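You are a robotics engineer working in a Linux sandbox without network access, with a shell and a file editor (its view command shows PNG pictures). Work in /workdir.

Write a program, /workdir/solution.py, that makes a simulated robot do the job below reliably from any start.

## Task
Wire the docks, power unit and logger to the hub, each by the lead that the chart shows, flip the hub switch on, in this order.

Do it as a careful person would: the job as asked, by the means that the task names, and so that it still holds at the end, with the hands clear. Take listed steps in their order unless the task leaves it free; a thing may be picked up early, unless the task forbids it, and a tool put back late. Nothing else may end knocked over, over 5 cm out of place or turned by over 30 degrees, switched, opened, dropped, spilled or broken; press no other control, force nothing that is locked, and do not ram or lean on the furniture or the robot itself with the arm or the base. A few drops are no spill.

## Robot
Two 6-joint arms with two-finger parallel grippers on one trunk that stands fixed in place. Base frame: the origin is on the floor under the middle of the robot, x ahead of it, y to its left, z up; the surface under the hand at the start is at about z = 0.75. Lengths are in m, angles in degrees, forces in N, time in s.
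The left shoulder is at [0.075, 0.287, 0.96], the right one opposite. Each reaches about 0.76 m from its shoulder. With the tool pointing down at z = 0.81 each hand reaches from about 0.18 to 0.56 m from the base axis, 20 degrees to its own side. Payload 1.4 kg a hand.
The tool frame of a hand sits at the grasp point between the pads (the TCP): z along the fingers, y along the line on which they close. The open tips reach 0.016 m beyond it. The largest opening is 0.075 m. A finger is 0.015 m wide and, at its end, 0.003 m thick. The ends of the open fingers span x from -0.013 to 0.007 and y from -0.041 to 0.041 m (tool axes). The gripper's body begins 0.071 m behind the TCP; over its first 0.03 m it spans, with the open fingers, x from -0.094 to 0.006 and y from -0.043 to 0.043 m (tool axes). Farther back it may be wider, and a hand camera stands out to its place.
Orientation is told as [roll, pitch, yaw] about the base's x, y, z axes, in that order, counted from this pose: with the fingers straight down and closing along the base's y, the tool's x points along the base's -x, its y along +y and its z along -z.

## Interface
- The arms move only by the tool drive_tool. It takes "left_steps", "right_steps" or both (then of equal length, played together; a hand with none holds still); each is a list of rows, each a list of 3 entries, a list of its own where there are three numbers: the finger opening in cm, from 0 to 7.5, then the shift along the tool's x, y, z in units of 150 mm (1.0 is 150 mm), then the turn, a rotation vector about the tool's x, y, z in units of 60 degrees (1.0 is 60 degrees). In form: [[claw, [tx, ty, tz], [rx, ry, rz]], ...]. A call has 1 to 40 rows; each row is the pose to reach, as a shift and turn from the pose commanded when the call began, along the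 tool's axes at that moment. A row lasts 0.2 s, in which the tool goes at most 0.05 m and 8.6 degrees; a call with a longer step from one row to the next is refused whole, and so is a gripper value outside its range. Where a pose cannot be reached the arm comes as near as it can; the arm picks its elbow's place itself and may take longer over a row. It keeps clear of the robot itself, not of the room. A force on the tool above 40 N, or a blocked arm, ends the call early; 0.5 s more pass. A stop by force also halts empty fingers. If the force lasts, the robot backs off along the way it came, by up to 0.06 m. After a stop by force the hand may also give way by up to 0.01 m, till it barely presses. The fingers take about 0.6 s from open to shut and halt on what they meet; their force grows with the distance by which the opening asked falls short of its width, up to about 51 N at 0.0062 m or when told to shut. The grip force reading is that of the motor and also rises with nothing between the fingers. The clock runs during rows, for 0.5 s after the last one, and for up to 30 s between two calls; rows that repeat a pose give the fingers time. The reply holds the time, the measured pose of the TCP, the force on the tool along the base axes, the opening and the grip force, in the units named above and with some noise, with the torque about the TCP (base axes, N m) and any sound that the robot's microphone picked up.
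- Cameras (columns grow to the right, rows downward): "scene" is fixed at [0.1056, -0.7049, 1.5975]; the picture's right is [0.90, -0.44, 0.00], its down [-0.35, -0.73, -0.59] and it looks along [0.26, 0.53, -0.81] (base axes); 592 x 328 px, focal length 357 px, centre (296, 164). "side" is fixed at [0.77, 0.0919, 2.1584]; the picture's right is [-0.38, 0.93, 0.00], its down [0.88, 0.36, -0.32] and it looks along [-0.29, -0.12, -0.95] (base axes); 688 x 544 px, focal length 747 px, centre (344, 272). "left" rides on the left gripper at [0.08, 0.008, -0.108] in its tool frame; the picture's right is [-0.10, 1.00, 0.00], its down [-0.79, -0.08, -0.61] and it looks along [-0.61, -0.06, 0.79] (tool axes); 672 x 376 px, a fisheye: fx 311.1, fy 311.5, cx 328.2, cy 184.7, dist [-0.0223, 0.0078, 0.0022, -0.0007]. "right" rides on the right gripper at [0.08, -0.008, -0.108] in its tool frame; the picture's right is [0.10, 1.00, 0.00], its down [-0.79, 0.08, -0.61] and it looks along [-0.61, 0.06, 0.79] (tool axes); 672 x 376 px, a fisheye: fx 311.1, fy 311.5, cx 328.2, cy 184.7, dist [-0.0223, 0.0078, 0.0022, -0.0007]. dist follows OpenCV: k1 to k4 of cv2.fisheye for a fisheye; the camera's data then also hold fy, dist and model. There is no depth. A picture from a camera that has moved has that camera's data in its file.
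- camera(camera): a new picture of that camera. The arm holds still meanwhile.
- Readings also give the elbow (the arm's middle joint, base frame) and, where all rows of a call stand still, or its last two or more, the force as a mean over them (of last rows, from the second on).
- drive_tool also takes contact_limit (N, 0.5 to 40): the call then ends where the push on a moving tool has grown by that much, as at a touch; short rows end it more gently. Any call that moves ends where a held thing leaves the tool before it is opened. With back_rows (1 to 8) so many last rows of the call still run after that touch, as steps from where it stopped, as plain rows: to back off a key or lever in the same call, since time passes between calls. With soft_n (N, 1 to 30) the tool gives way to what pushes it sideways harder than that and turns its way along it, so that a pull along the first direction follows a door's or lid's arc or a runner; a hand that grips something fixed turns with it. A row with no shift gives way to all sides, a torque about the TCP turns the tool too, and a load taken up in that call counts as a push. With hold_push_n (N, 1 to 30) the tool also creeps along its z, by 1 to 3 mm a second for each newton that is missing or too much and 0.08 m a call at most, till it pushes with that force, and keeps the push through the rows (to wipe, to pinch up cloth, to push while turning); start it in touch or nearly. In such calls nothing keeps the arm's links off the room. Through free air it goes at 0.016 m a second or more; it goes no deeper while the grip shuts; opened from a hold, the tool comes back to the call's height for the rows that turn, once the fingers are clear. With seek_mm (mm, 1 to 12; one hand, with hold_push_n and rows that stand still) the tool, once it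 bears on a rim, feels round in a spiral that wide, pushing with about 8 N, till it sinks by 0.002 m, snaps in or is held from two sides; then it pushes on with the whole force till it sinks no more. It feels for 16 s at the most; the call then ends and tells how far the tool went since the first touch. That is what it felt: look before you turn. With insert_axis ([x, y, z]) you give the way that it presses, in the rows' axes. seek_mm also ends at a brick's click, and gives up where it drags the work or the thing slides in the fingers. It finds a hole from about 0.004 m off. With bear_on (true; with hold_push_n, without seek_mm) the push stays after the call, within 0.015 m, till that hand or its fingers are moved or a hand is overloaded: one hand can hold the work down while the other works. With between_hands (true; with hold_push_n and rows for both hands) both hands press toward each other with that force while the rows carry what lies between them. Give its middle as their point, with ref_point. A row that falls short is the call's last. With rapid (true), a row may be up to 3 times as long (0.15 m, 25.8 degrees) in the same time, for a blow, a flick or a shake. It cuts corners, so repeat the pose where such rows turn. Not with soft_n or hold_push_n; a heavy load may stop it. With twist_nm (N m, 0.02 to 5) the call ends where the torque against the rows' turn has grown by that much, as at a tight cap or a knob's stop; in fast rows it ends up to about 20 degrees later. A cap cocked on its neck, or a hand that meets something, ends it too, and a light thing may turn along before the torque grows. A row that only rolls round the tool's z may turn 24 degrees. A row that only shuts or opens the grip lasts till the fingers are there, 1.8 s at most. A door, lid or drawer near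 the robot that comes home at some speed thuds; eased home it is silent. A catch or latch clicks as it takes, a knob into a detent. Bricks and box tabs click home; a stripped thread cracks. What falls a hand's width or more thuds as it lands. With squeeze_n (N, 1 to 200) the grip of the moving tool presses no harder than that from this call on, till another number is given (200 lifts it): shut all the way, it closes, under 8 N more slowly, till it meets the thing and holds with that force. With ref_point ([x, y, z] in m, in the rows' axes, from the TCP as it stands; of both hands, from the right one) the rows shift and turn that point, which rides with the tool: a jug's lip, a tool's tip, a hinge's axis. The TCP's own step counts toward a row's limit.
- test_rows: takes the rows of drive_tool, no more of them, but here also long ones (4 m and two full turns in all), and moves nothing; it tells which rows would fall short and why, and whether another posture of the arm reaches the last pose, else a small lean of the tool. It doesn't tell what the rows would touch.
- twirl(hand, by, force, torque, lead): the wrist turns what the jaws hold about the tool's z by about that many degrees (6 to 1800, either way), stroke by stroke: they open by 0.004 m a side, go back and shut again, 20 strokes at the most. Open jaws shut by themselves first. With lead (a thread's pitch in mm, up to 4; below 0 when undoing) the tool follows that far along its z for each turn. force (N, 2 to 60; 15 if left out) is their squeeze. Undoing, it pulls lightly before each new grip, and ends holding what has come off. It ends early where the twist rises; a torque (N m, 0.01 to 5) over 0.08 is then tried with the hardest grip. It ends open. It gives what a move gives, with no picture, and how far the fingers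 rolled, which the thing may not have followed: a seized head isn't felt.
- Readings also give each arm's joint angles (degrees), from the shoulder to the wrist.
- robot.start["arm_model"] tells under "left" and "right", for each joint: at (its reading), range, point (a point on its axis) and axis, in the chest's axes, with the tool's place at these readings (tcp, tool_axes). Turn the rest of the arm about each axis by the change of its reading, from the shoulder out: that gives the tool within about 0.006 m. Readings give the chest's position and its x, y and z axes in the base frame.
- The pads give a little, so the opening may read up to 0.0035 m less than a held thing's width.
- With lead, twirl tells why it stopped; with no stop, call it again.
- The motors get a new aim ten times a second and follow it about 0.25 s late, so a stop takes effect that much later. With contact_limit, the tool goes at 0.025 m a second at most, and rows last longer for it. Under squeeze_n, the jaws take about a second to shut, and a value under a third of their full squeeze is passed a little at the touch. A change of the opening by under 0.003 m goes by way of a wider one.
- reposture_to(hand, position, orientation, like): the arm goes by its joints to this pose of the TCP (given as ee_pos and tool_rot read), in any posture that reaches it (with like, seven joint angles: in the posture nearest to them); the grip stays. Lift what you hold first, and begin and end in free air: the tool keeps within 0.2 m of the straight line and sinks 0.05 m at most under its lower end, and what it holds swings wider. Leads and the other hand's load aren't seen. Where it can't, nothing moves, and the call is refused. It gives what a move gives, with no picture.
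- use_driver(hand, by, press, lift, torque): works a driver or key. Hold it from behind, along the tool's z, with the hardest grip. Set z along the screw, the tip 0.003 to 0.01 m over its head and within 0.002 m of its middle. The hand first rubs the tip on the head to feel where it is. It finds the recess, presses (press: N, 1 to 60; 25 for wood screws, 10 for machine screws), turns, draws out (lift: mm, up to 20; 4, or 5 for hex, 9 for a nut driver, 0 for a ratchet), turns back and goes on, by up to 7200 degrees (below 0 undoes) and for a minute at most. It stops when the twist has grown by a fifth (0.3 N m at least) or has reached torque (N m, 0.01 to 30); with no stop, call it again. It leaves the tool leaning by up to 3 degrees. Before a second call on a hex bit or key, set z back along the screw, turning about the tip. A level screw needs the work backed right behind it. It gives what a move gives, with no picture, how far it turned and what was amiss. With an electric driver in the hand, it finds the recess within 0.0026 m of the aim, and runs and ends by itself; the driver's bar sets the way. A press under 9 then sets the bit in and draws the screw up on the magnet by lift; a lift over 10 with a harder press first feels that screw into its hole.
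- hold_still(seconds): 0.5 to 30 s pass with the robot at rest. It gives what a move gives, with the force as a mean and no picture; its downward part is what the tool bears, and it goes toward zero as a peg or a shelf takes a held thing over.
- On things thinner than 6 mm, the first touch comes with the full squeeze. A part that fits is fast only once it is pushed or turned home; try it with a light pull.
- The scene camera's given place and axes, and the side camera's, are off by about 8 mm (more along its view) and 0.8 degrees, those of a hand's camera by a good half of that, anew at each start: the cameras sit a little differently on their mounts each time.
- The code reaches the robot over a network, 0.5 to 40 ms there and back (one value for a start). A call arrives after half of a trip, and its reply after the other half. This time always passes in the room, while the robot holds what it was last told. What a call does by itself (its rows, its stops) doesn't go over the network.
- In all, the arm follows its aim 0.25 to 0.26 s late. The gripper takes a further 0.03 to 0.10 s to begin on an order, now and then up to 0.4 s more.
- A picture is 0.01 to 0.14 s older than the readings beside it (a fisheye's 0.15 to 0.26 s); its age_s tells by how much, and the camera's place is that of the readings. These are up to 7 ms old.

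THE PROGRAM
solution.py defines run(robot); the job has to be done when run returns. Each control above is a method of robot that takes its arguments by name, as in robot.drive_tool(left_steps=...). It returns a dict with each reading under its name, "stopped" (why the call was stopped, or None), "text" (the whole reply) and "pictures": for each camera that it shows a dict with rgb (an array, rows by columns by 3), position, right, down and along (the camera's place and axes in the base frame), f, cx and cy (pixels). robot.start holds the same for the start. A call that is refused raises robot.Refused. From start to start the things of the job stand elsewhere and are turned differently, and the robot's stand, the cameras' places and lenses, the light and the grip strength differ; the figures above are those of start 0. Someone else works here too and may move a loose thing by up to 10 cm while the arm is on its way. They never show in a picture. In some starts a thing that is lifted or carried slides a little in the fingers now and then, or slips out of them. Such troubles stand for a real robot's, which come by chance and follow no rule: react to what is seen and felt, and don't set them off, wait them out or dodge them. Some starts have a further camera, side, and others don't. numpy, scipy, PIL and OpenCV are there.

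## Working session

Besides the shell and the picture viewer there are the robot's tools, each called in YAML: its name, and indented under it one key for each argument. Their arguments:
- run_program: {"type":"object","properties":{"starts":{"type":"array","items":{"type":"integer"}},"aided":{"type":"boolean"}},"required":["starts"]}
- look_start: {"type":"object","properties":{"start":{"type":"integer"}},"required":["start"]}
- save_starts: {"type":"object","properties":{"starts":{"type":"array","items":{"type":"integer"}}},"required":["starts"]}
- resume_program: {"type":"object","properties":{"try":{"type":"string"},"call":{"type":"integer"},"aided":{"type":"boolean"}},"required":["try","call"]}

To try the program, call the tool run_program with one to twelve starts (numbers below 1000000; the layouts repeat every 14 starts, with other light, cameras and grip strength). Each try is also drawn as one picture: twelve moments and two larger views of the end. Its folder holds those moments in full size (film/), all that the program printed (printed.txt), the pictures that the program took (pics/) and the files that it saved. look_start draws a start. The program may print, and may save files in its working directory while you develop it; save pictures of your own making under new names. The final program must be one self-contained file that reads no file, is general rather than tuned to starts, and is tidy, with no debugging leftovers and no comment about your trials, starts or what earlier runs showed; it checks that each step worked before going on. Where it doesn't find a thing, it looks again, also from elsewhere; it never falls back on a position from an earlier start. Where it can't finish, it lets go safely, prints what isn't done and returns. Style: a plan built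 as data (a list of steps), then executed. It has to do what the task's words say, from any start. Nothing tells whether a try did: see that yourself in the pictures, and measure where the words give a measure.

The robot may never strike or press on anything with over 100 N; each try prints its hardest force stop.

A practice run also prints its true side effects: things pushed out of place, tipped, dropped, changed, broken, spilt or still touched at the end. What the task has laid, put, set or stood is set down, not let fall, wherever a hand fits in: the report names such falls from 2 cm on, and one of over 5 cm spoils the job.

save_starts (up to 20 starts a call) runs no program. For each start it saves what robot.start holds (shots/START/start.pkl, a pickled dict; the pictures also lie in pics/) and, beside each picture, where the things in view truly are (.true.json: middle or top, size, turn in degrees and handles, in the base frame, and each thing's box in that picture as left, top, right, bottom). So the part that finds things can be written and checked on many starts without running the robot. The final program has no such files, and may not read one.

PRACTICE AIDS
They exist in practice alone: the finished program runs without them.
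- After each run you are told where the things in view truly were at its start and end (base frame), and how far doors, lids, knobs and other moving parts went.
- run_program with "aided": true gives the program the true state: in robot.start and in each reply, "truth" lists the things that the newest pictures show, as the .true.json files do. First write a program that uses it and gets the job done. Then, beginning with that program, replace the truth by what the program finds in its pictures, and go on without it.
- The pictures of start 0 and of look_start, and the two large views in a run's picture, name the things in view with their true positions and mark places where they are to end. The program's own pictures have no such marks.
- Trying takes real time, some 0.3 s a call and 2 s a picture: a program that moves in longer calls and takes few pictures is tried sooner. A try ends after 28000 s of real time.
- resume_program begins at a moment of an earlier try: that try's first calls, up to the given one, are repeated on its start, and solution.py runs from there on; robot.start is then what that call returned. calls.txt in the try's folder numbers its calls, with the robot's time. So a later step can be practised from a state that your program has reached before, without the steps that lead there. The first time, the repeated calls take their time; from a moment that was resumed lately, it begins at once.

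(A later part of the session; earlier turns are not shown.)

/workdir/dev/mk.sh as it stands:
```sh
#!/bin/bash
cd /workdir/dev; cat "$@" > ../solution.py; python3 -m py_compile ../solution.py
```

```bash
cd /workdir; cat src/a_geom.py src/b_picture.py; cat src/mk.sh
```

```text
import re
from contextlib import suppress
from functools import lru_cache
from itertools import takewhile

import cv2
import numpy as np
from scipy.ndimage import maximum_filter, uniform_filter
from scipy.spatial import ConvexHull
from scipy.spatial.transform import Rotation

X, Y, Z = np.eye(3)
HANDS = ("left", "right")
SIDE = {"left": 1, "right": -1}
OTHER = {"left": "right", "right": "left"}
RANDOM = np.random.default_rng(0)


class Trouble(Exception):
    """A step did not work."""


class Lost(Trouble):
    """A plug was not found."""


class Obstructed(Trouble):
    """The robot would be in its own way, so the move was not made."""


# ---------------------------------------------------------------- geometry

def norm(v):
    return np.sqrt(np.einsum("...i,...i", v, v))


def dot(a, b):
    return np.einsum("...i,...i", a, b)


def unit(v):
    v = np.asarray(v, float)
    return v / np.maximum(norm(v), 1e-12)[..., None]


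def spin(vector):
    """The rotation matrix of one rotation vector, or of many."""
    vector = np.asarray(vector, float)
    if vector.ndim == 1:
        return cv2.Rodrigues(vector)[0]
    return Rotation.from_rotvec(vector.reshape(-1, 3)).as_matrix().reshape(vector.shape + (3,))


def about(axis, degrees):
    return spin(np.radians(degrees)[..., None] * axis)


def rotvec(matrix):
    return Rotation.from_matrix(matrix).as_rotvec()


def shortest_turn(a, b):
    """The rotations that take the unit vectors a to b."""
    return Rotation.from_quat(np.concatenate([np.cross(a, b), 1 + 1e-9 + dot(a, b)[..., None]], -1))


def wrapped(degrees, whole=360):
    return (degrees + whole / 2) % whole - whole / 2


def degrees_between(a, b):
    return np.degrees(np.arccos(np.clip(dot(unit(a), unit(b)), -1, 1)))


class Pose:
    """A rigid placement, or a list of them: origin p, and the axes as the columns of R."""

    def __init__(self, p=(0, 0, 0), R=np.eye(3)):
        p, R = np.asarray(p, float), np.asarray(R, float)
        shape = np.broadcast_shapes(p.shape[:-1], R.shape[:-2])
        self.p, self.R = np.broadcast_to(p, shape + (3,)), np.broadcast_to(R, shape + (3, 3))
        self.x, self.y, self.z = (self.R[..., k] for k in range(3))

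    @staticmethod
    def from_axes(p, x, z):
        z = unit(z)
        x = unit(x - dot(x, z)[..., None] * z)
        return Pose(p, np.stack([x, np.cross(z, x), z], -1))

    @staticmethod
    def join(poses):
        return Pose(np.concatenate([a.p.reshape(-1, 3) for a in poses]),
                    np.concatenate([a.R.reshape(-1, 3, 3) for a in poses]))

    def __getitem__(self, index):
        return Pose(self.p[index], self.R[index])

    def __len__(self):
        return len(self.p)

    def __matmul__(self, other):
        if isinstance(other, Pose):
            return Pose(self.p + (self.R @ other.p[..., None])[..., 0], self.R @ other.R)
        other = np.asarray(other, float)
        return other @ self.R.swapaxes(-1, -2) + (self.p if other.ndim == 1 else self.p[..., None, :])

    def rotation(self):
        return Rotation.from_matrix(np.array(self.R))

    def inv(self):
        back = self.R.swapaxes(-1, -2)
        return Pose(-(back @ self.p[..., None])[..., 0], back)

    def shifted(self, offset):
        return Pose(self.p + offset, self.R)

    def backed(self, distance):
        return self.shifted(-np.asarray(distance)[..., None] * self.z)

    def turned(self, turn, point):
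        """Turned about one of its own points; the turn is in the outer axes."""
        return Pose(self @ point - turn @ self.R @ point, turn @ self.R)

    def angle_to(self, other):
        return np.degrees(np.arccos(np.clip(((self.R * other.R).sum((-1, -2)) - 1) / 2, -1, 1)))

    def nudged(self, twist):
        return Pose(self.p + twist[..., :3], spin(twist[..., 3:]) @ self.R)

    def minus(self, other):
        return np.concatenate([self.p - other.p, rotvec(self.R @ other.R.swapaxes(-1, -2))], -1)


def anneal(score, doubt, rounds=12, count=300, first=None):
    """The vector near zero, by the covariance doubt, with the best score; and that score.

    score takes many vectors, and how far the search has come, from 0 to 1.
    """
    prior, spread = np.linalg.inv(doubt), doubt
    middle = top = np.zeros(len(doubt))
    for k in range(rounds):
        tries = RANDOM.multivariate_normal(middle, spread, count if k else first or count, check_valid="ignore")
        tries[:2] = middle, top
        scores = score(tries, k / (rounds - 1)) - 0.5 * dot(tries @ prior, tries)
        best = tries[np.argsort(-scores)[:count // 7]]
        top = best[0]
        best = best[np.sort(np.argsort(dot((best - top) @ prior, best - top))[:count // 10])]
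        weights = np.linspace(1, 0.1, len(best))
        middle = weights @ best / weights.sum()
        spread = 0.2 * spread * (k > 0 or not first) + (weights * (best - top).T) @ (best - top) / weights.sum()
    return top, float(scores.max())


DOWN = np.diag([-1.0, 1.0, -1.0])


def tool_axes(yaw, lean):
    """Fingers down, then leaned to point toward the heading yaw."""
    return about(Z, yaw) @ about(Y, -lean) @ DOWN


def box_corners(low, high):
    return np.array([[x, y, z] for x in (low[0], high[0]) for y in (low[1], high[1])
                     for z in (low[2], high[2])], float)


class Solid:
    """A convex body: its faces as planes, and points along its edges."""

    def __init__(self, corners, spacing=0.02):
        hull = ConvexHull(corners)
        self.planes = np.unique(hull.equations.round(6), axis=0)
        ends = {tuple(sorted(face[[k, k - 1]])) for face in hull.simplices for k in range(3)}
        runs = [np.linspace(a, b, int(norm(a - b) / spacing) + 2) for a, b in hull.points[list(ends)]]
        self.points = np.unique(np.concatenate(runs).round(5), axis=0)

    def distance(self, points):
        planes = self.planes.astype(points.dtype)
        return (planes[:, :3] @ points.reshape(-1, 3).T + planes[:, 3:]).max(0).reshape(points.shape[:-1])

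    def hit(self, origin, rays, margin=0.0):
        """How far each ray runs before it enters the body."""
        slope = rays @ self.planes[:, :3].T.astype(rays.dtype) + 1e-9
        reach = (margin - self.planes[:, :3] @ origin - self.planes[:, 3]).astype(rays.dtype) / slope
        enter, leave = np.where(slope < 0, reach, -9).max(-1), np.where(slope > 0, reach, 9).min(-1)
        return np.where((leave > enter) & (enter > 0), enter, 9)


@lru_cache(None)
def box_solid(*box):
    return Solid(box_corners(box[:3], box[3:]))


def box_distance(points, boxes):
    """From each point to the nearest of these upright boxes, each given by two corners."""
    flat = points.reshape(-1, 3).T.astype(np.float32, order="C")
    nearest = np.full(flat.shape[1], 9, np.float32)
    for box in boxes.astype(np.float32)[..., None]:
        out = np.maximum(box[:3] - flat, flat - box[3:])
        np.minimum(nearest, np.sqrt((np.maximum(out, 0) ** 2).sum(0)) + np.minimum(out.max(0), 0), out=nearest)
    return nearest.reshape(points.shape[:-1])


def ball_distance(points, middles, radii):
    """From each point to the nearest of these balls."""
    squares = dot(points, points)[..., None] - 2 * points @ middles.swapaxes(-1, -2) + dot(middles, middles)[..., None, :]
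    return (np.sqrt(np.maximum(squares, 0)) - radii).min(-1)


# ---------------------------------------------------------------- pictures

PAINT = {"table": (125, 125, 118), "red": (150, 30, 30), "yellow": (180, 140, 25), "green": (25, 100, 45),
         "blue": (30, 60, 150), "white": (170, 170, 165), "black": (44, 46, 54), "orange": (190, 85, 25)}


def hues(log_rgb):
    """Red against green, yellow against blue, and lightness."""
    r, g, b = np.moveaxis(log_rgb, -1, 0)
    return np.stack([r - g, (r + g) / 2 - b, 0.2 * (r + g + b)], -1).astype(np.float32)


TINT = {name: hues(np.log(np.array(rgb) + 12.0) - np.log(np.array(PAINT["table"]) + 12.0))
        for name, rgb in PAINT.items()}


class Picture:
    """A picture with its lens; pose is the camera's place in the frame worked in."""

    def __init__(self, data):
        self.rgb = np.asarray(data["rgb"])
        axes = np.column_stack([data["right"], data["down"], data["along"]])
        self.given = self.pose = Pose(data["position"], Rotation.from_matrix(axes).as_matrix())
        self.focal = np.array([data["f"], data.get("fy", data["f"])], float)
        self.centre = np.array([data["cx"], data["cy"]], float)
        self.dist = data.get("dist")
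        self.log = cv2.GaussianBlur(np.log(self.rgb.astype(np.float32) + 12), (0, 0), 0.7)
        height, width = self.rgb.shape[:2]
        grid = np.stack(np.meshgrid(np.arange(0, width, 2), np.arange(0, height, 2)), -1)
        self.rays = (self.ray(grid) @ self.pose.R).astype(np.float32)
        inside = ((grid > 2) & (grid < [width - 4, height - 4])).all(-1) & (self.rays[..., 2] > 0.53)
        self.depth = np.where(inside, 9, 0).astype(np.float32)
        self.behind = {colour: ~inside for colour in PAINT}
        self.likeness = lru_cache(None)(self.colour_likeness)
        self.tool = None

    def bend(self, angle):
        a2, k = angle * angle, self.dist
        return 1 + a2 * (k[0] + a2 * (k[1] + a2 * (k[2] + a2 * k[3])))

    def project(self, points, pose=None):
        pose = self.pose if pose is None else pose
        d = (np.asarray(points) - pose.p) @ pose.R
        if self.dist is None:
            return self.centre + self.focal * d[..., :2] / np.maximum(d[..., 2:], 1e-3)
        radius = np.maximum(norm(d[..., :2]), 1e-9)
        angle = np.arctan2(radius, d[..., 2])
        scale = angle * self.bend(np.minimum(angle, 1.4)) / radius
        return self.centre + self.focal * d[..., :2] * scale[..., None]

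    def ray(self, pixels):
        m = (np.asarray(pixels, float) - self.centre) / self.focal
        if self.dist is None:
            return unit(np.concatenate([m, np.ones_like(m[..., :1])], -1)) @ self.pose.R.T
        bent = angle = np.maximum(norm(m), 1e-9)[..., None]
        for _ in range(4):
            angle = bent / self.bend(angle)
        return np.concatenate([m / bent * np.sin(angle), np.cos(angle)], -1) @ self.pose.R.T

    def sample(self, pixels, image=None):
        image = self.log if image is None else image
        flat = pixels.reshape(-1, 2).astype(np.float32)
        grid = np.pad(flat, ((0, 256 - len(flat) % 256), (0, 0))).reshape(-1, 256, 2)
        out = cv2.remap(image, grid, None, cv2.INTER_LINEAR, borderMode=cv2.BORDER_REPLICATE)
        return out.reshape((-1,) + image.shape[2:])[:len(flat)].reshape(pixels.shape[:-1] + image.shape[2:])

    def sees(self, pixels, distance=5.0):
        """Whether the view through these pixels is free for that distance."""
        column, row = np.moveaxis(np.rint(pixels / 2).astype(int), -1, 0)
        return self.depth[row.clip(0, len(self.depth) - 1), column.clip(0, self.depth.shape[1] - 1)] > distance

    def cover(self, solid, place, colours, margin=0.0):
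        """Notes that a solid of these colours stands in the view."""
        camera = place.inv() @ self.pose
        pixels = self.project(solid.points, camera)
        low = np.clip(pixels.min(0) / 2 - 12, 0, 9999).astype(int)
        high = np.clip(pixels.max(0) / 2 + 12, 0, 9999).astype(int)
        window = np.s_[low[1]:high[1], low[0]:high[0]]
        depth = solid.hit(camera.p, self.rays[window] @ camera.R.T.astype(np.float32), margin)
        self.depth[window] = np.minimum(self.depth[window], depth)
        for colour in colours:
            self.behind[colour][window] |= depth < 9

    def colour_likeness(self, colour):
        """For each pixel, from 0 to 1: how much it looks like a lead of this colour."""
        tones = hues(self.log)
        rays = self.rays @ self.pose.R.T
        spot = self.pose.p + rays * self.pose.p[2] / np.maximum(-rays[..., 2:], 1e-3)
        free = self.depth > 5
        table = free & (np.abs(spot[..., 0]) < 0.25) & (np.abs(spot[..., 1]) < 0.5)
        level = np.median(tones[::2, ::2][table if table.sum() > 500 else self.depth > 0], 0)
        plain = np.where(free, tones[::2, ::2, 2], level[2])[::2, ::2]
        plain = cv2.medianBlur(np.clip(128 + 150 * (plain - level[2]), 0, 255).astype(np.uint8), 23)
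        light = tones[..., 2] - level[2] - (cv2.resize(plain, tones.shape[1::-1]) - 128.0) / 150
        chroma = tones[..., :2] - level[:2]
        if colour == "black":
            like = -light / 0.3 - 0.4 - 3 * np.maximum(norm(chroma) - 0.25, 0)
        elif colour == "white":
            like = light / 0.12 - 0.1 - 5 * np.maximum(norm(chroma) - 0.15, 0)
        else:
            tint = TINT[colour][:2] / norm(TINT[colour][:2]) ** 2
            like = 2 * chroma @ tint - 2.5 * np.abs(chroma @ [tint[1], -tint[0]]) - 0.15
        return np.clip(like, 0, 1).astype(np.float32)

    def edge_offsets(self, pixels, normals, reach):
        """How far along its normal each run of pixels lies from an edge, and how clear that is."""
        steps = np.arange(-reach - 1, reach + 1.1, 0.5)
        profile = self.sample(pixels[:, None] + steps[:, None, None] * normals[:, None, None]).mean(2)
        slope, steps = norm(profile[:, 2:] - profile[:, :-2]), steps[1:-1]
        peaks = np.zeros_like(slope)
        peaks[:, 1:-1] = slope[:, 1:-1] * (slope[:, 1:-1] >= np.maximum(slope[:, 2:], slope[:, :-2]))
        best = (np.minimum(peaks, 0.3) * np.exp(-(steps / reach) ** 2)).argmax(1).clip(1, len(steps) - 2)
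        rows = np.arange(len(best))
        before, top, after = (slope[rows, best + k] for k in (-1, 0, 1))
        between = np.clip(0.5 * (before - after) / np.minimum(before - 2 * top + after, -1e-6), -1, 1)
        return steps[best] + 0.5 * between, peaks[rows, best]


#!/bin/bash
# mk.sh 'args of develop'
cd /workdir/src; (cat [a-z]_*.py dbg.py; echo "def run(robot):"; echo "    ${2:-pass}"; echo "    develop(robot,$1)") > ../solution.py; python3 -m py_compile ../solution.py
```

```bash
cd /workdir; cat src/c_bench.py src/d_plug.py
```

```text
# ---------------------------------------------------------------- the devices
# The bench frame lies on the table under the middle of the hub's row of sockets, with x
# toward the docks. The devices are screwed down in one set; where it stands is found by sight.

WORK_AREA = np.array([0.46, -0.07, 0.75])  # in the base frame: the search for the bench begins here
BEVEL = 0.0015
DOCK_Y = {"red": 0.15, "yellow": 0.05, "green": -0.05, "blue": -0.15}
UNIT_Y = {"power unit": 0.276, "logger": -0.276}
PORT_Y = {"POWER": 0.085, "1": 0.051, "2": 0.017, "3": -0.017, "4": -0.051, "DATA": -0.085}
HUB_TOP, DEVICE_TOP = 0.0268, 0.0257
HOUSINGS = np.array([[-0.0375, -0.1296, 0, 0.0237, 0.1296, HUB_TOP]]
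                    + [[0.0551, y - 0.0368, 0, 0.0935, y + 0.0368, DEVICE_TOP] for y in DOCK_Y.values()]
                    + [[-0.0038, y - 0.0375, 0, 0.1056, y + 0.0375, DEVICE_TOP] for y in UNIT_Y.values()])
MICE = np.array([[0.097, y - 0.037, 0, 0.212, y + 0.037, 0.045] for y in DOCK_Y.values()])
DEVICES = np.vstack([HOUSINGS, MICE])
SOCKETS = {**{name: np.array([0, y, HUB_TOP]) for name, y in PORT_Y.items()},
           **{name + " dock": np.array([0.0742, y, DEVICE_TOP]) for name, y in DOCK_Y.items()},
           **{name: np.array([0.0216, y, DEVICE_TOP]) for name, y in UNIT_Y.items()}}
MOUTHS = {"power unit": (0.0055, 0.0055), "logger": (0.0126, 0.0086), **{name + " dock": (0.0102, 0.0048) for name in DOCK_Y}}
MOUTH_RISE = 0.001  # a socket's dark mouth is seen this much above the housing's rounded edges
HOUSING_PAINT = ["black", *DOCK_Y, "white", "white"]
KNOB = np.array([-0.02, -0.122, 0, 0.012, -0.108, 0.041])
KNOB_ON, KNOB_TRAVEL = np.array([0, -0.115, 0.041]), 0.013 * X  # the middle of its top, and its way from OFF to there
CHART = np.array([0.21, -0.22, 0, 0.4, 0.22, 0.3])
SHADE = np.array([-0.042, -0.135, 0, 0.06, 0.135, 0.001]), np.array([0.03, -0.19, 0, 0.21, 0.19, 0.001])
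MAINS_CORDS = np.array([[0.105, y - 0.016, 0, 0.16, y + 0.016, 0.015] for y in UNIT_Y.values()])
FIXTURES = np.vstack([DEVICES, KNOB, CHART, *SHADE, MAINS_CORDS])
FIXTURE_PAINT = ([[paint] for paint in HOUSING_PAINT] + [[paint, "white", "black"] for paint in DOCK_Y]
                 + [["red", "yellow"], list(PAINT)] + [["black"]] * 4)


def housing_edges():
    """Short pieces of the housings' edges: middle, half length, both faces' normals, weight."""
    pieces = []

    def add(start, end, first, second, weight):
        start, end = (np.array(p) - BEVEL * (first + second) for p in (start, end))
        trim = 0.004 * unit(end - start)
        start, end = start + trim, end - trim
        count = max(1, round(norm(end - start) / 0.018))
        for k in range(count):
            step = (end - start) / count
            pieces.append([*(start + step * (k + 0.5)), *step / 2, *first, *second, weight])

    for (x0, y0, _, x1, y1, top), paint in zip(HOUSINGS, HOUSING_PAINT):
        add((x0, y0, 0), (x0, y1, 0), -Z, -X, 0.3)
        for x, ahead in ((x0, -X), (x1, X)):
            add((x, y0, top), (x, y1, top), Z, ahead, 1)
        for y, aside in ((y0, -Y), (y1, Y)):
            add((x0, y, top), (x1, y, top), Z, aside, 1)
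            add((x0, y, 0), (x0, y, top), aside, -X, 1)
            if paint not in DOCK_Y:
                add((x1, y, 0), (x1, y, top), aside, X, 1)
    return np.array(pieces)


EDGES = housing_edges()


def hidden(points, eye, boxes):
    """Which points these boxes hide from the eye."""
    ray = (eye - points)[:, None] + 1e-9
    a, b = (boxes[:, :3] + 0.002 - points[:, None]) / ray, (boxes[:, 3:] - 0.002 - points[:, None]) / ray
    enter, leave = np.minimum(a, b).max(-1), np.maximum(a, b).min(-1)
    return ((leave > enter) & (leave > 0) & (enter < 1)).any(1)


def visible_edges(picture):
    middle, half, first, second = np.split(EDGES[:, :12], 4, 1)
    view = unit(picture.pose.p - middle)
    facing = np.column_stack([(view * first).sum(1), (view * second).sum(1)])
    crease = facing.min(1) > 0
    out = unit(np.cross(half, view))
    out *= np.sign((out * (first + second)).sum(1))[:, None]
    out[crease] = unit(first + second)[crease]
    points = middle + BEVEL * out
    runs = picture.project(points[:, None] + half[:, None] * np.linspace(-0.8, 0.8, 7)[:, None])
    along = runs[:, -1] - runs[:, 0]
    keep = ((facing.max(1) > 0) & (np.abs(facing).min(1) > 0.12) & ~hidden(points, picture.pose.p, DEVICES)
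            & (norm(along) > 3) & picture.sees(runs, norm(points - picture.pose.p)[:, None]).all(1))
    weight = EDGES[:, 12] * np.where(crease, 0.6, 1)
    return points[keep], runs[keep], unit(along[keep] @ [[0, 1], [-1, 0]]), weight[keep]


def fit_camera(picture, guess, doubt, reaches):
    """Moves the camera until the housings' edges fall on the picture's.

    guess and doubt are its pose and covariance beforehand. Returns how many pieces agree, what
    share of those in view they are, and the information matrix of what was seen.
    """
    prior = np.linalg.inv(doubt)
    for reach in reaches:
        points, runs, normals, weight = visible_edges(picture)
        if len(points) < 8:
            return 0, 0.0, np.zeros((6, 6))
        offsets, strength = picture.edge_offsets(runs, normals, reach)
        found = runs[:, 3] + normals * offsets[:, None]
        weight = weight * np.minimum(strength / 0.12, 1) * (strength > 0.04)

        def misfit(pose):
            return ((picture.project(points, pose) - found) * normals).sum(1)

        for scale in np.array([0.6, 0.6, 0.3, 0.3]) * reach:
            miss = misfit(picture.pose)
            moved = picture.pose.nudged(1e-5 * np.eye(6)).inv() @ points
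            slope = (dot(picture.project(moved, Pose()) - found, normals) - miss).T / 1e-5
            w = weight / (scale * (1 + (miss / scale) ** 2)) ** 2
            information = slope.T @ (slope * w[:, None])
            pull = slope.T @ (w * miss) + prior @ picture.pose.minus(guess)
            picture.pose = picture.pose.nudged(-np.linalg.solve(information + prior, pull))
    agree = int(((np.abs(misfit(picture.pose)) < 0.8) & (weight > 0)).sum())
    return agree, agree / len(points), information


def centre_on_mouth(picture, socket, obstacle):
    """Turns the camera until the socket's mouth falls on its place. Returns whether that was seen, past the obstacle's corners."""
    middle, half = SOCKETS[socket] + MOUTH_RISE * Z, np.array([*MOUTHS.get(socket, (0, 0)), 0]) / 2
    sight, grid = middle - picture.pose.p, np.array([[x, y, 0] for x in np.linspace(-1, 1, 7) for y in np.linspace(-1, 1, 7)])
    mouth, box = middle + 0.85 * half * grid, np.concatenate([obstacle.min(0) - 0.002, obstacle.max(0) + 0.002])
    inside, ring = picture.project(mouth), picture.project(middle + (half + 0.004) * grid[np.abs(grid).max(1) == 1])
    if (socket not in MOUTHS or unit(sight)[2] > -0.17 or hidden(mouth, picture.pose.p, box[None]).any()
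            or not picture.sees(ring, norm(sight) - 0.015).all()):
        return False
    unlike = np.minimum(norm(picture.log - np.median(picture.sample(ring), 0)), 1.2)
    shifts = 0.25 * np.stack(np.meshgrid(range(-18, 19), range(-18, 19)), -1).reshape(-1, 1, 2)
    contrast = picture.sample(inside + shifts, unlike).mean(1) - 1.5 * picture.sample(ring + shifts, unlike).mean(1)
    best = (contrast - 0.003 * dot(shifts, shifts)[:, 0]).argmax()
    picture.mouth = shifts[best, 0], contrast[best]  #D
    if contrast[best] < 0.05 or np.abs(shifts[best]).max() > 4.4:
        return False
    turn = shortest_turn(picture.ray(picture.project(middle) + shifts[best, 0]), unit(sight))
    picture.pose = Pose(picture.pose.p, turn.as_matrix() @ picture.pose.R)
    return True


def match_bench(picture, doubt):
    """Moves the camera until the housings' tops fall on their colours; returns how well they do."""
    shares = np.array([[a, b, 1] for a in (0.1, 0.5, 0.9) for b in np.linspace(0.05, 0.95, 6)])
    points = (HOUSINGS[:, None, :3] + shares * (HOUSINGS[:, None, 3:] - HOUSINGS[:, None, :3])).reshape(-1, 3)
    tints = np.repeat([TINT[paint] for paint in HOUSING_PAINT], len(shares), 0)
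    tones = hues(picture.log)
    tones -= np.median(tones[::2, ::2][picture.depth > 5], 0)

    def score(twists, _):
        pixels = picture.project(picture.pose.nudged(twists).inv() @ points, Pose())
        match = np.minimum(dot(picture.sample(pixels, tones), tints) / dot(tints, tints), 0.8) - 0.3
        return 3 * (match * picture.sees(pixels)).sum(-1)

    twist, best = anneal(score, doubt, 14, first=20000)
    picture.pose = picture.pose.nudged(twist)
    return best


# ---------------------------------------------------------------- the plugs
# A plug's frame lies in the face of its body from which the metal end stands out. z points
# to the tip, x along the wide side.

BODY = 0.025
MIDDLE = np.array([0, 0, -BODY / 2])
CORD_END = np.array([0, 0, -0.035])
CORD = 0.29
END_FOR_END = Pose(2 * MIDDLE, about(Y, 180))


def prism_edges(width, thickness, bevel, z0, z1, taper=1.0):
    """The edges of a bevelled bar: both ends, and the normals of the faces on the left and right."""
    x, y = width / 2, thickness / 2
    ring = np.array([[x, y - bevel, 0], [x - bevel, y, 0], [bevel - x, y, 0], [-x, y - bevel, 0]])
    ring, after = np.vstack([ring, -ring]), np.roll(np.arange(8), -1)
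    low, high = taper * ring + z0 * Z, ring + z1 * Z
    faces, caps = unit(np.cross(low[after] - low, high - low)), np.tile(Z, (8, 1))
    return np.concatenate([np.stack(edges, 1) for edges in ((low[after], high[after], faces, faces[after]),
                                                            (high, high[after], caps, faces),
                                                            (low, low[after], faces, -caps))])


class Plug:
    """A kind of plug: width, thickness and bevel of its body and its metal end, and that end's length."""

    def __init__(self, name, body, metal, length):
        self.name, self.size, self.tip, self.round = name, np.array(body[:2]), length * Z, body[0] == body[1]
        parts = [prism_edges(*body, -BODY, 0), prism_edges(0.007, 0.007, 0.002, CORD_END[2], -BODY, 0.65),
                 prism_edges(*metal, 0, length)]
        self.edges, self.part = np.concatenate(parts), np.repeat([0, 1, 2], 24)
        self.corners, self.ends = np.unique(self.edges[:, :2].reshape(-1, 3).round(6), axis=0, return_inverse=True)
        self.crease = (np.abs(self.edges[:, 2:, 1]).max(1) > 0.9) & (self.part == 0) & (not self.round)
        self.body = np.array([[*-self.size / 2, -BODY], [*self.size / 2, 0]])
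        self.metal = np.array([[x * metal[0], 0, z * length] for x in (-0.3, 0, 0.3) for z in (0.2, 0.4, 0.6, 0.85)])


USB_A = Plug("USB-A", (0.0158, 0.0086, 0.0007), (0.012, 0.0045, 0.0003), 0.0095)
USB_C = Plug("USB-C", (0.0127, 0.008, 0.0006), (0.0085, 0.0028, 0.0008), 0.007)
USB_B = Plug("USB-B", (0.0147, 0.012, 0.0008), (0.012, 0.008, 0.002), 0.012)
BARREL = Plug("barrel", (0.0107, 0.0107, 0.0031), (0.0053, 0.0053, 0.0015), 0.010)


class View:
    """A picture made ready to judge poses of a plug near a place, in the frame that origin is the pose of.

    In a hand's shade a white plug looks like the table. There only what is unlike the tone at the place counts.
    """

    def __init__(self, picture, colour, place, origin=Pose(), slack=0.0007, in_hand=False):
        self.picture, self.camera = picture, origin.inv() @ picture.pose
        self.distance = norm(place - self.camera.p)
        scale = picture.focal[0] / self.distance
        self.slack = slack * scale
        behind, covered = (cv2.resize(mask.astype(np.uint8), picture.log.shape[1::-1], interpolation=cv2.INTER_NEAREST) > 0
                           for mask in (picture.behind[colour], picture.depth < self.distance + 0.01))
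        if in_hand and colour == "white":
            pixels = picture.project(place + RANDOM.normal(0, 0.003, (200, 3)), self.camera)
            free, tones = picture.sees(pixels, self.distance + 0.01), hues(picture.log)
            tones -= np.median(picture.sample(pixels[free] if free.sum() > 10 else pixels, tones), 0)
            like = -0.5 * np.clip(np.maximum(np.abs(tones[..., 2]) / 0.2 - 0.8, norm(tones[..., :2]) / 0.2 - 0.7), 0, 1)
        else:
            like = picture.likeness(colour) - 0.5
            block = np.ones((int(0.012 * scale) * 2 + 3,) * 2, np.uint8)
            behind |= cv2.morphologyEx((like > -0.2).astype(np.uint8), cv2.MORPH_OPEN, block) > 0
        known = ~np.where(like > 0, behind, covered)
        self.like = like * known
        self.weight, self.vivid = 0.1 if colour == "white" else 0.2, colour in DOCK_Y
        amounts = np.dstack([self.like, known, np.ones_like(like)])
        self.sums = (np.cumsum(amounts, 1) - amounts / 2).astype(np.float32)
        self.layers = np.dstack([picture.log, ~covered]).astype(np.float32)

    def evidence(self, plug, poses, shifts=0.0, blur=1.0):
        """For each pose: colour in the outline, its area in view, colour on the metal, sharp edges and all edges in view."""
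        seen = self.camera.inv() @ poses
        eye = seen.inv().p
        corners, metal = ((self.picture.project(seen @ points, Pose()) + shifts).astype(np.float32)
                          for points in (plug.corners, plug.metal))
        left, right = (eye @ plug.edges[:, k].T > dot(plug.edges[:, 0], plug.edges[:, k]) for k in (2, 3))
        pose, edge = np.nonzero(((left != right) | left & plug.crease) & (seen.p[:, 2:] > 0.08))
        start = corners[pose, plug.ends[2 * edge]]
        run, outline = corners[pose, plug.ends[2 * edge + 1]] - start, right[pose, edge] * 1.0 - left[pose, edge]
        pixels = start[:, None] + run[:, None] * np.linspace(0.1, 0.9, 5, dtype=np.float32)[:, None]

        def total(amount):
            return np.bincount(pose, amount, len(poses))

        middles = np.where([True, False], corners.mean(1)[pose, None], pixels)
        across = self.picture.sample(pixels, self.sums) - self.picture.sample(middles, self.sums)
        inside, plastic = outline * run[:, 1] * across.mean(1).T, plug.part[edge] < 2
        crossings = (plug.body[:, None, None] - plug.metal) / (eye[:, None] - plug.metal + 1e-9)
        enter, leave = crossings.min(0).max(-1), crossings.max(0).min(-1)
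        before, behind, like = (leave > enter) & (enter < 0), (leave > enter) & (enter > 0), self.picture.sample(metal, self.like)
        stray = (before * like + self.vivid * ~behind * np.maximum(like, 0)).mean(1) * total(inside[2] * ~plastic)
        aside = (blur * unit(run)[:, None, ::-1] * [1, -1]).astype(np.float32)
        one, two = (self.picture.sample(pixels + s * aside, self.layers) for s in (1, -1))
        free = one[..., 3] * two[..., 3]
        contrast = norm(np.einsum("nkc,nk->nc", (one - two)[..., :3], free)) / (free.sum(1) + 0.1)
        shown = np.where(outline != 0, 1, 0.4) * np.where(plastic, 1, 1 - behind.mean(1)[pose])
        length = shown * norm(run) * free.mean(1)
        return (total(inside[0] * plastic), total(inside[1] * plastic), stray,
                total(length * contrast / (contrast + 0.2 * blur)), total(length))

    def score(self, plug, poses, shifts=0.0, blur=1.0):
        colour, _, stray, sharp, length = self.evidence(plug, poses, shifts, blur)
        return self.weight * (colour - stray) + 0.6 * (sharp - 0.3 * length)

    def agreement(self, plug, pose):
        """How well the colour fills the outline, from -1 to 1, and how sharp the edges are, from 0 to 1."""
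        shifts = 0.5 * np.stack(np.meshgrid(range(-4, 5), range(-4, 5)), -1).reshape(-1, 1, 2)
        poses = pose.shifted(np.zeros((len(shifts), 3)))
        best = self.score(plug, poses, shifts).argmax()
        colour, area, _, sharp, length = (amount[best] for amount in self.evidence(plug, poses, shifts))
        return 2 * colour / max(area, 30), sharp / max(length, 30)


def fit_plug(plug, views, guess, spread, extra=lambda poses: 0, rounds=14, count=250):
    """The plug's pose near the guess, and its score.

    spread is the doubt of the body's middle along the plug's axes, and about them in degrees.
    """
    def poses(v):
        turn = spin(v[..., 3:6])
        return guess @ Pose(v[..., :3] + MIDDLE - turn @ MIDDLE, turn)

    def score(v, progress):
        tried = poses(v)
        return extra(tried) + sum(view.score(plug, tried, v[:, None, 6 + 2 * k:8 + 2 * k], max(1, 2.5 - 2.5 * progress))
                                  for k, view in enumerate(views))

    turns = np.radians(spread[3:]) * [1, 1, 0.01 if plug.round else 1]
    spread = np.concatenate([spread[:3], turns, np.repeat([view.slack for view in views], 2)])
    best, points = anneal(score, np.diag(spread ** 2), rounds, count, 3 * count)
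    return poses(best), points


def resting(plug):
    """A score for lying on the table, most likely flat."""
    def score(poses):
        low = (poses @ plug.corners)[..., 2].min(-1)
        rolled = np.minimum(np.abs(poses.x[:, 2]), np.abs(poses.y[:, 2]) + 0.08) * (not plug.round)
        tipped = np.hypot(poses.z[:, 2], rolled)
        return 8 * np.exp(-(tipped / 0.1) ** 2 - (low / 0.002) ** 2) - (np.minimum(low, 0) / 0.001) ** 2 - 2 * np.tanh(low / 0.01)
    return score


def fit_resting(plug, views, starts):
    """The pose and score of a loose plug near one of these starts, whichever way it is rolled."""
    def best_of(poses):
        return max((fit_plug(plug, views, pose, [0.002, 0.002, 0.002, 8, 8, 20], resting(plug), 12, 150) for pose in poses),
                   key=lambda fit: fit[1])

    first = best_of([*starts, starts[-1] @ END_FOR_END])
    if plug.round:
        return first
    return max(first, best_of(first[0] @ Pose(R=about(Z, roll)) for roll in (50, 90, 130)), key=lambda fit: fit[1])


def search_plugs(plug, colour, pictures, allowed, most):
    """Plugs of this colour in pictures from above, the likeliest first, each as score and pose."""
    yaws, heights = np.meshgrid(np.arange(0, 360, 20), [plug.size[1] / 2, 0.016, 0.032, 0.05, 0.075, 0.105])
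    turns = about(Z, yaws.ravel()) @ about(X, np.where(heights.ravel() > 0.01, 112, 90))
    views = [View(picture, colour, picture.pose.p * [1, 1, 0.1], slack=0.0012) for picture in pictures]
    seeds = []
    for view, picture in zip(views, pictures):
        blobs = uniform_filter(np.maximum(view.like, 0), 7) - uniform_filter(picture.likeness(colour), 25) / 2
        rows, columns = np.nonzero((blobs == maximum_filter(blobs, 15)) & (blobs > 0.03))
        rays = picture.ray(np.column_stack([columns, rows])[np.argsort(-blobs[rows, columns])])
        spots = picture.pose.p + rays[:, None] * ((picture.pose.p[2] - heights.ravel()) / np.maximum(-rays[:, 2:], 0.01))[..., None]
        for spot in spots[allowed(spots).any(1)][:12]:
            poses = Pose(spot - turns @ MIDDLE, turns)[allowed(spot)]
            scores = resting(plug)(poses) + sum(view.score(plug, poses, blur=2) for view in views)
            seeds.append((scores.max(), poses[scores.argmax()]))
    found = []
    for _, seed in sorted(seeds, key=lambda s: -s[0]):
        if len(found) < most and all(norm(seed @ MIDDLE - pose @ MIDDLE) > 0.015 for _, pose in found):
            fits = [fit_plug(plug, views, start, [0.003, 0.004, 0.003, 12, 12, 20], resting(plug), 9, 150)[::-1]
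                    for start in (seed, seed @ END_FOR_END)]
            found.append(max(fits, key=lambda fit: fit[0]))
    return sorted(found, key=lambda fit: -fit[0])


def slack_lead(start, out, end, into):
    """Points along a lead that leaves its two ends in these directions."""
    t, reach = np.linspace(0, 1, 30)[:, None], np.linspace(0.02, 0.25, 24)[:, None, None]
    curves = ((1 - t) ** 3 * start + 3 * t * (1 - t) ** 2 * (start + reach * out)
              + 3 * t * t * (1 - t) * (end + reach * into) + t ** 3 * end)
    curves[..., 2] = np.maximum(curves[..., 2], 0.002)
    return curves[np.abs(norm(np.diff(curves, axis=1)).sum(1) - CORD).argmin()]


def trace_lead(curve, colour, pictures):
    """Bends the curve onto the lead in these pictures."""
    t = np.linspace(0, np.pi, len(curve))[:, None]
    bumps, maps = np.sin(t * [1, 2, 3]) * np.sin(t) ** 0.7, []
    for picture in pictures:
        view = View(picture, colour, curve.mean(0))
        away = cv2.distanceTransform((view.like < 0.01).astype(np.uint8), cv2.DIST_L2, 3)
        maps.append(np.where(view.like == 0, np.minimum(away, 4), away))

    def score(v, progress):
        curves = curve + bumps @ v.reshape(-1, 3, 3)
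        seen = sum(np.exp(-picture.sample(picture.project(curves), away) / (12 - 8 * progress)).sum(-1)
                   for picture, away in zip(pictures, maps))
        stretch = norm(np.diff(curves, axis=1)).sum(1) - CORD
        return seen - (stretch / 0.015) ** 2 + 200 * np.minimum(curves[..., 2], 0).sum(-1)

    bends = anneal(score, np.diag(np.repeat([0.035, 0.02, 0.012], 3) ** 2), 14, 300, 2000)[0]
    return curve + bumps @ bends.reshape(3, 3)
```

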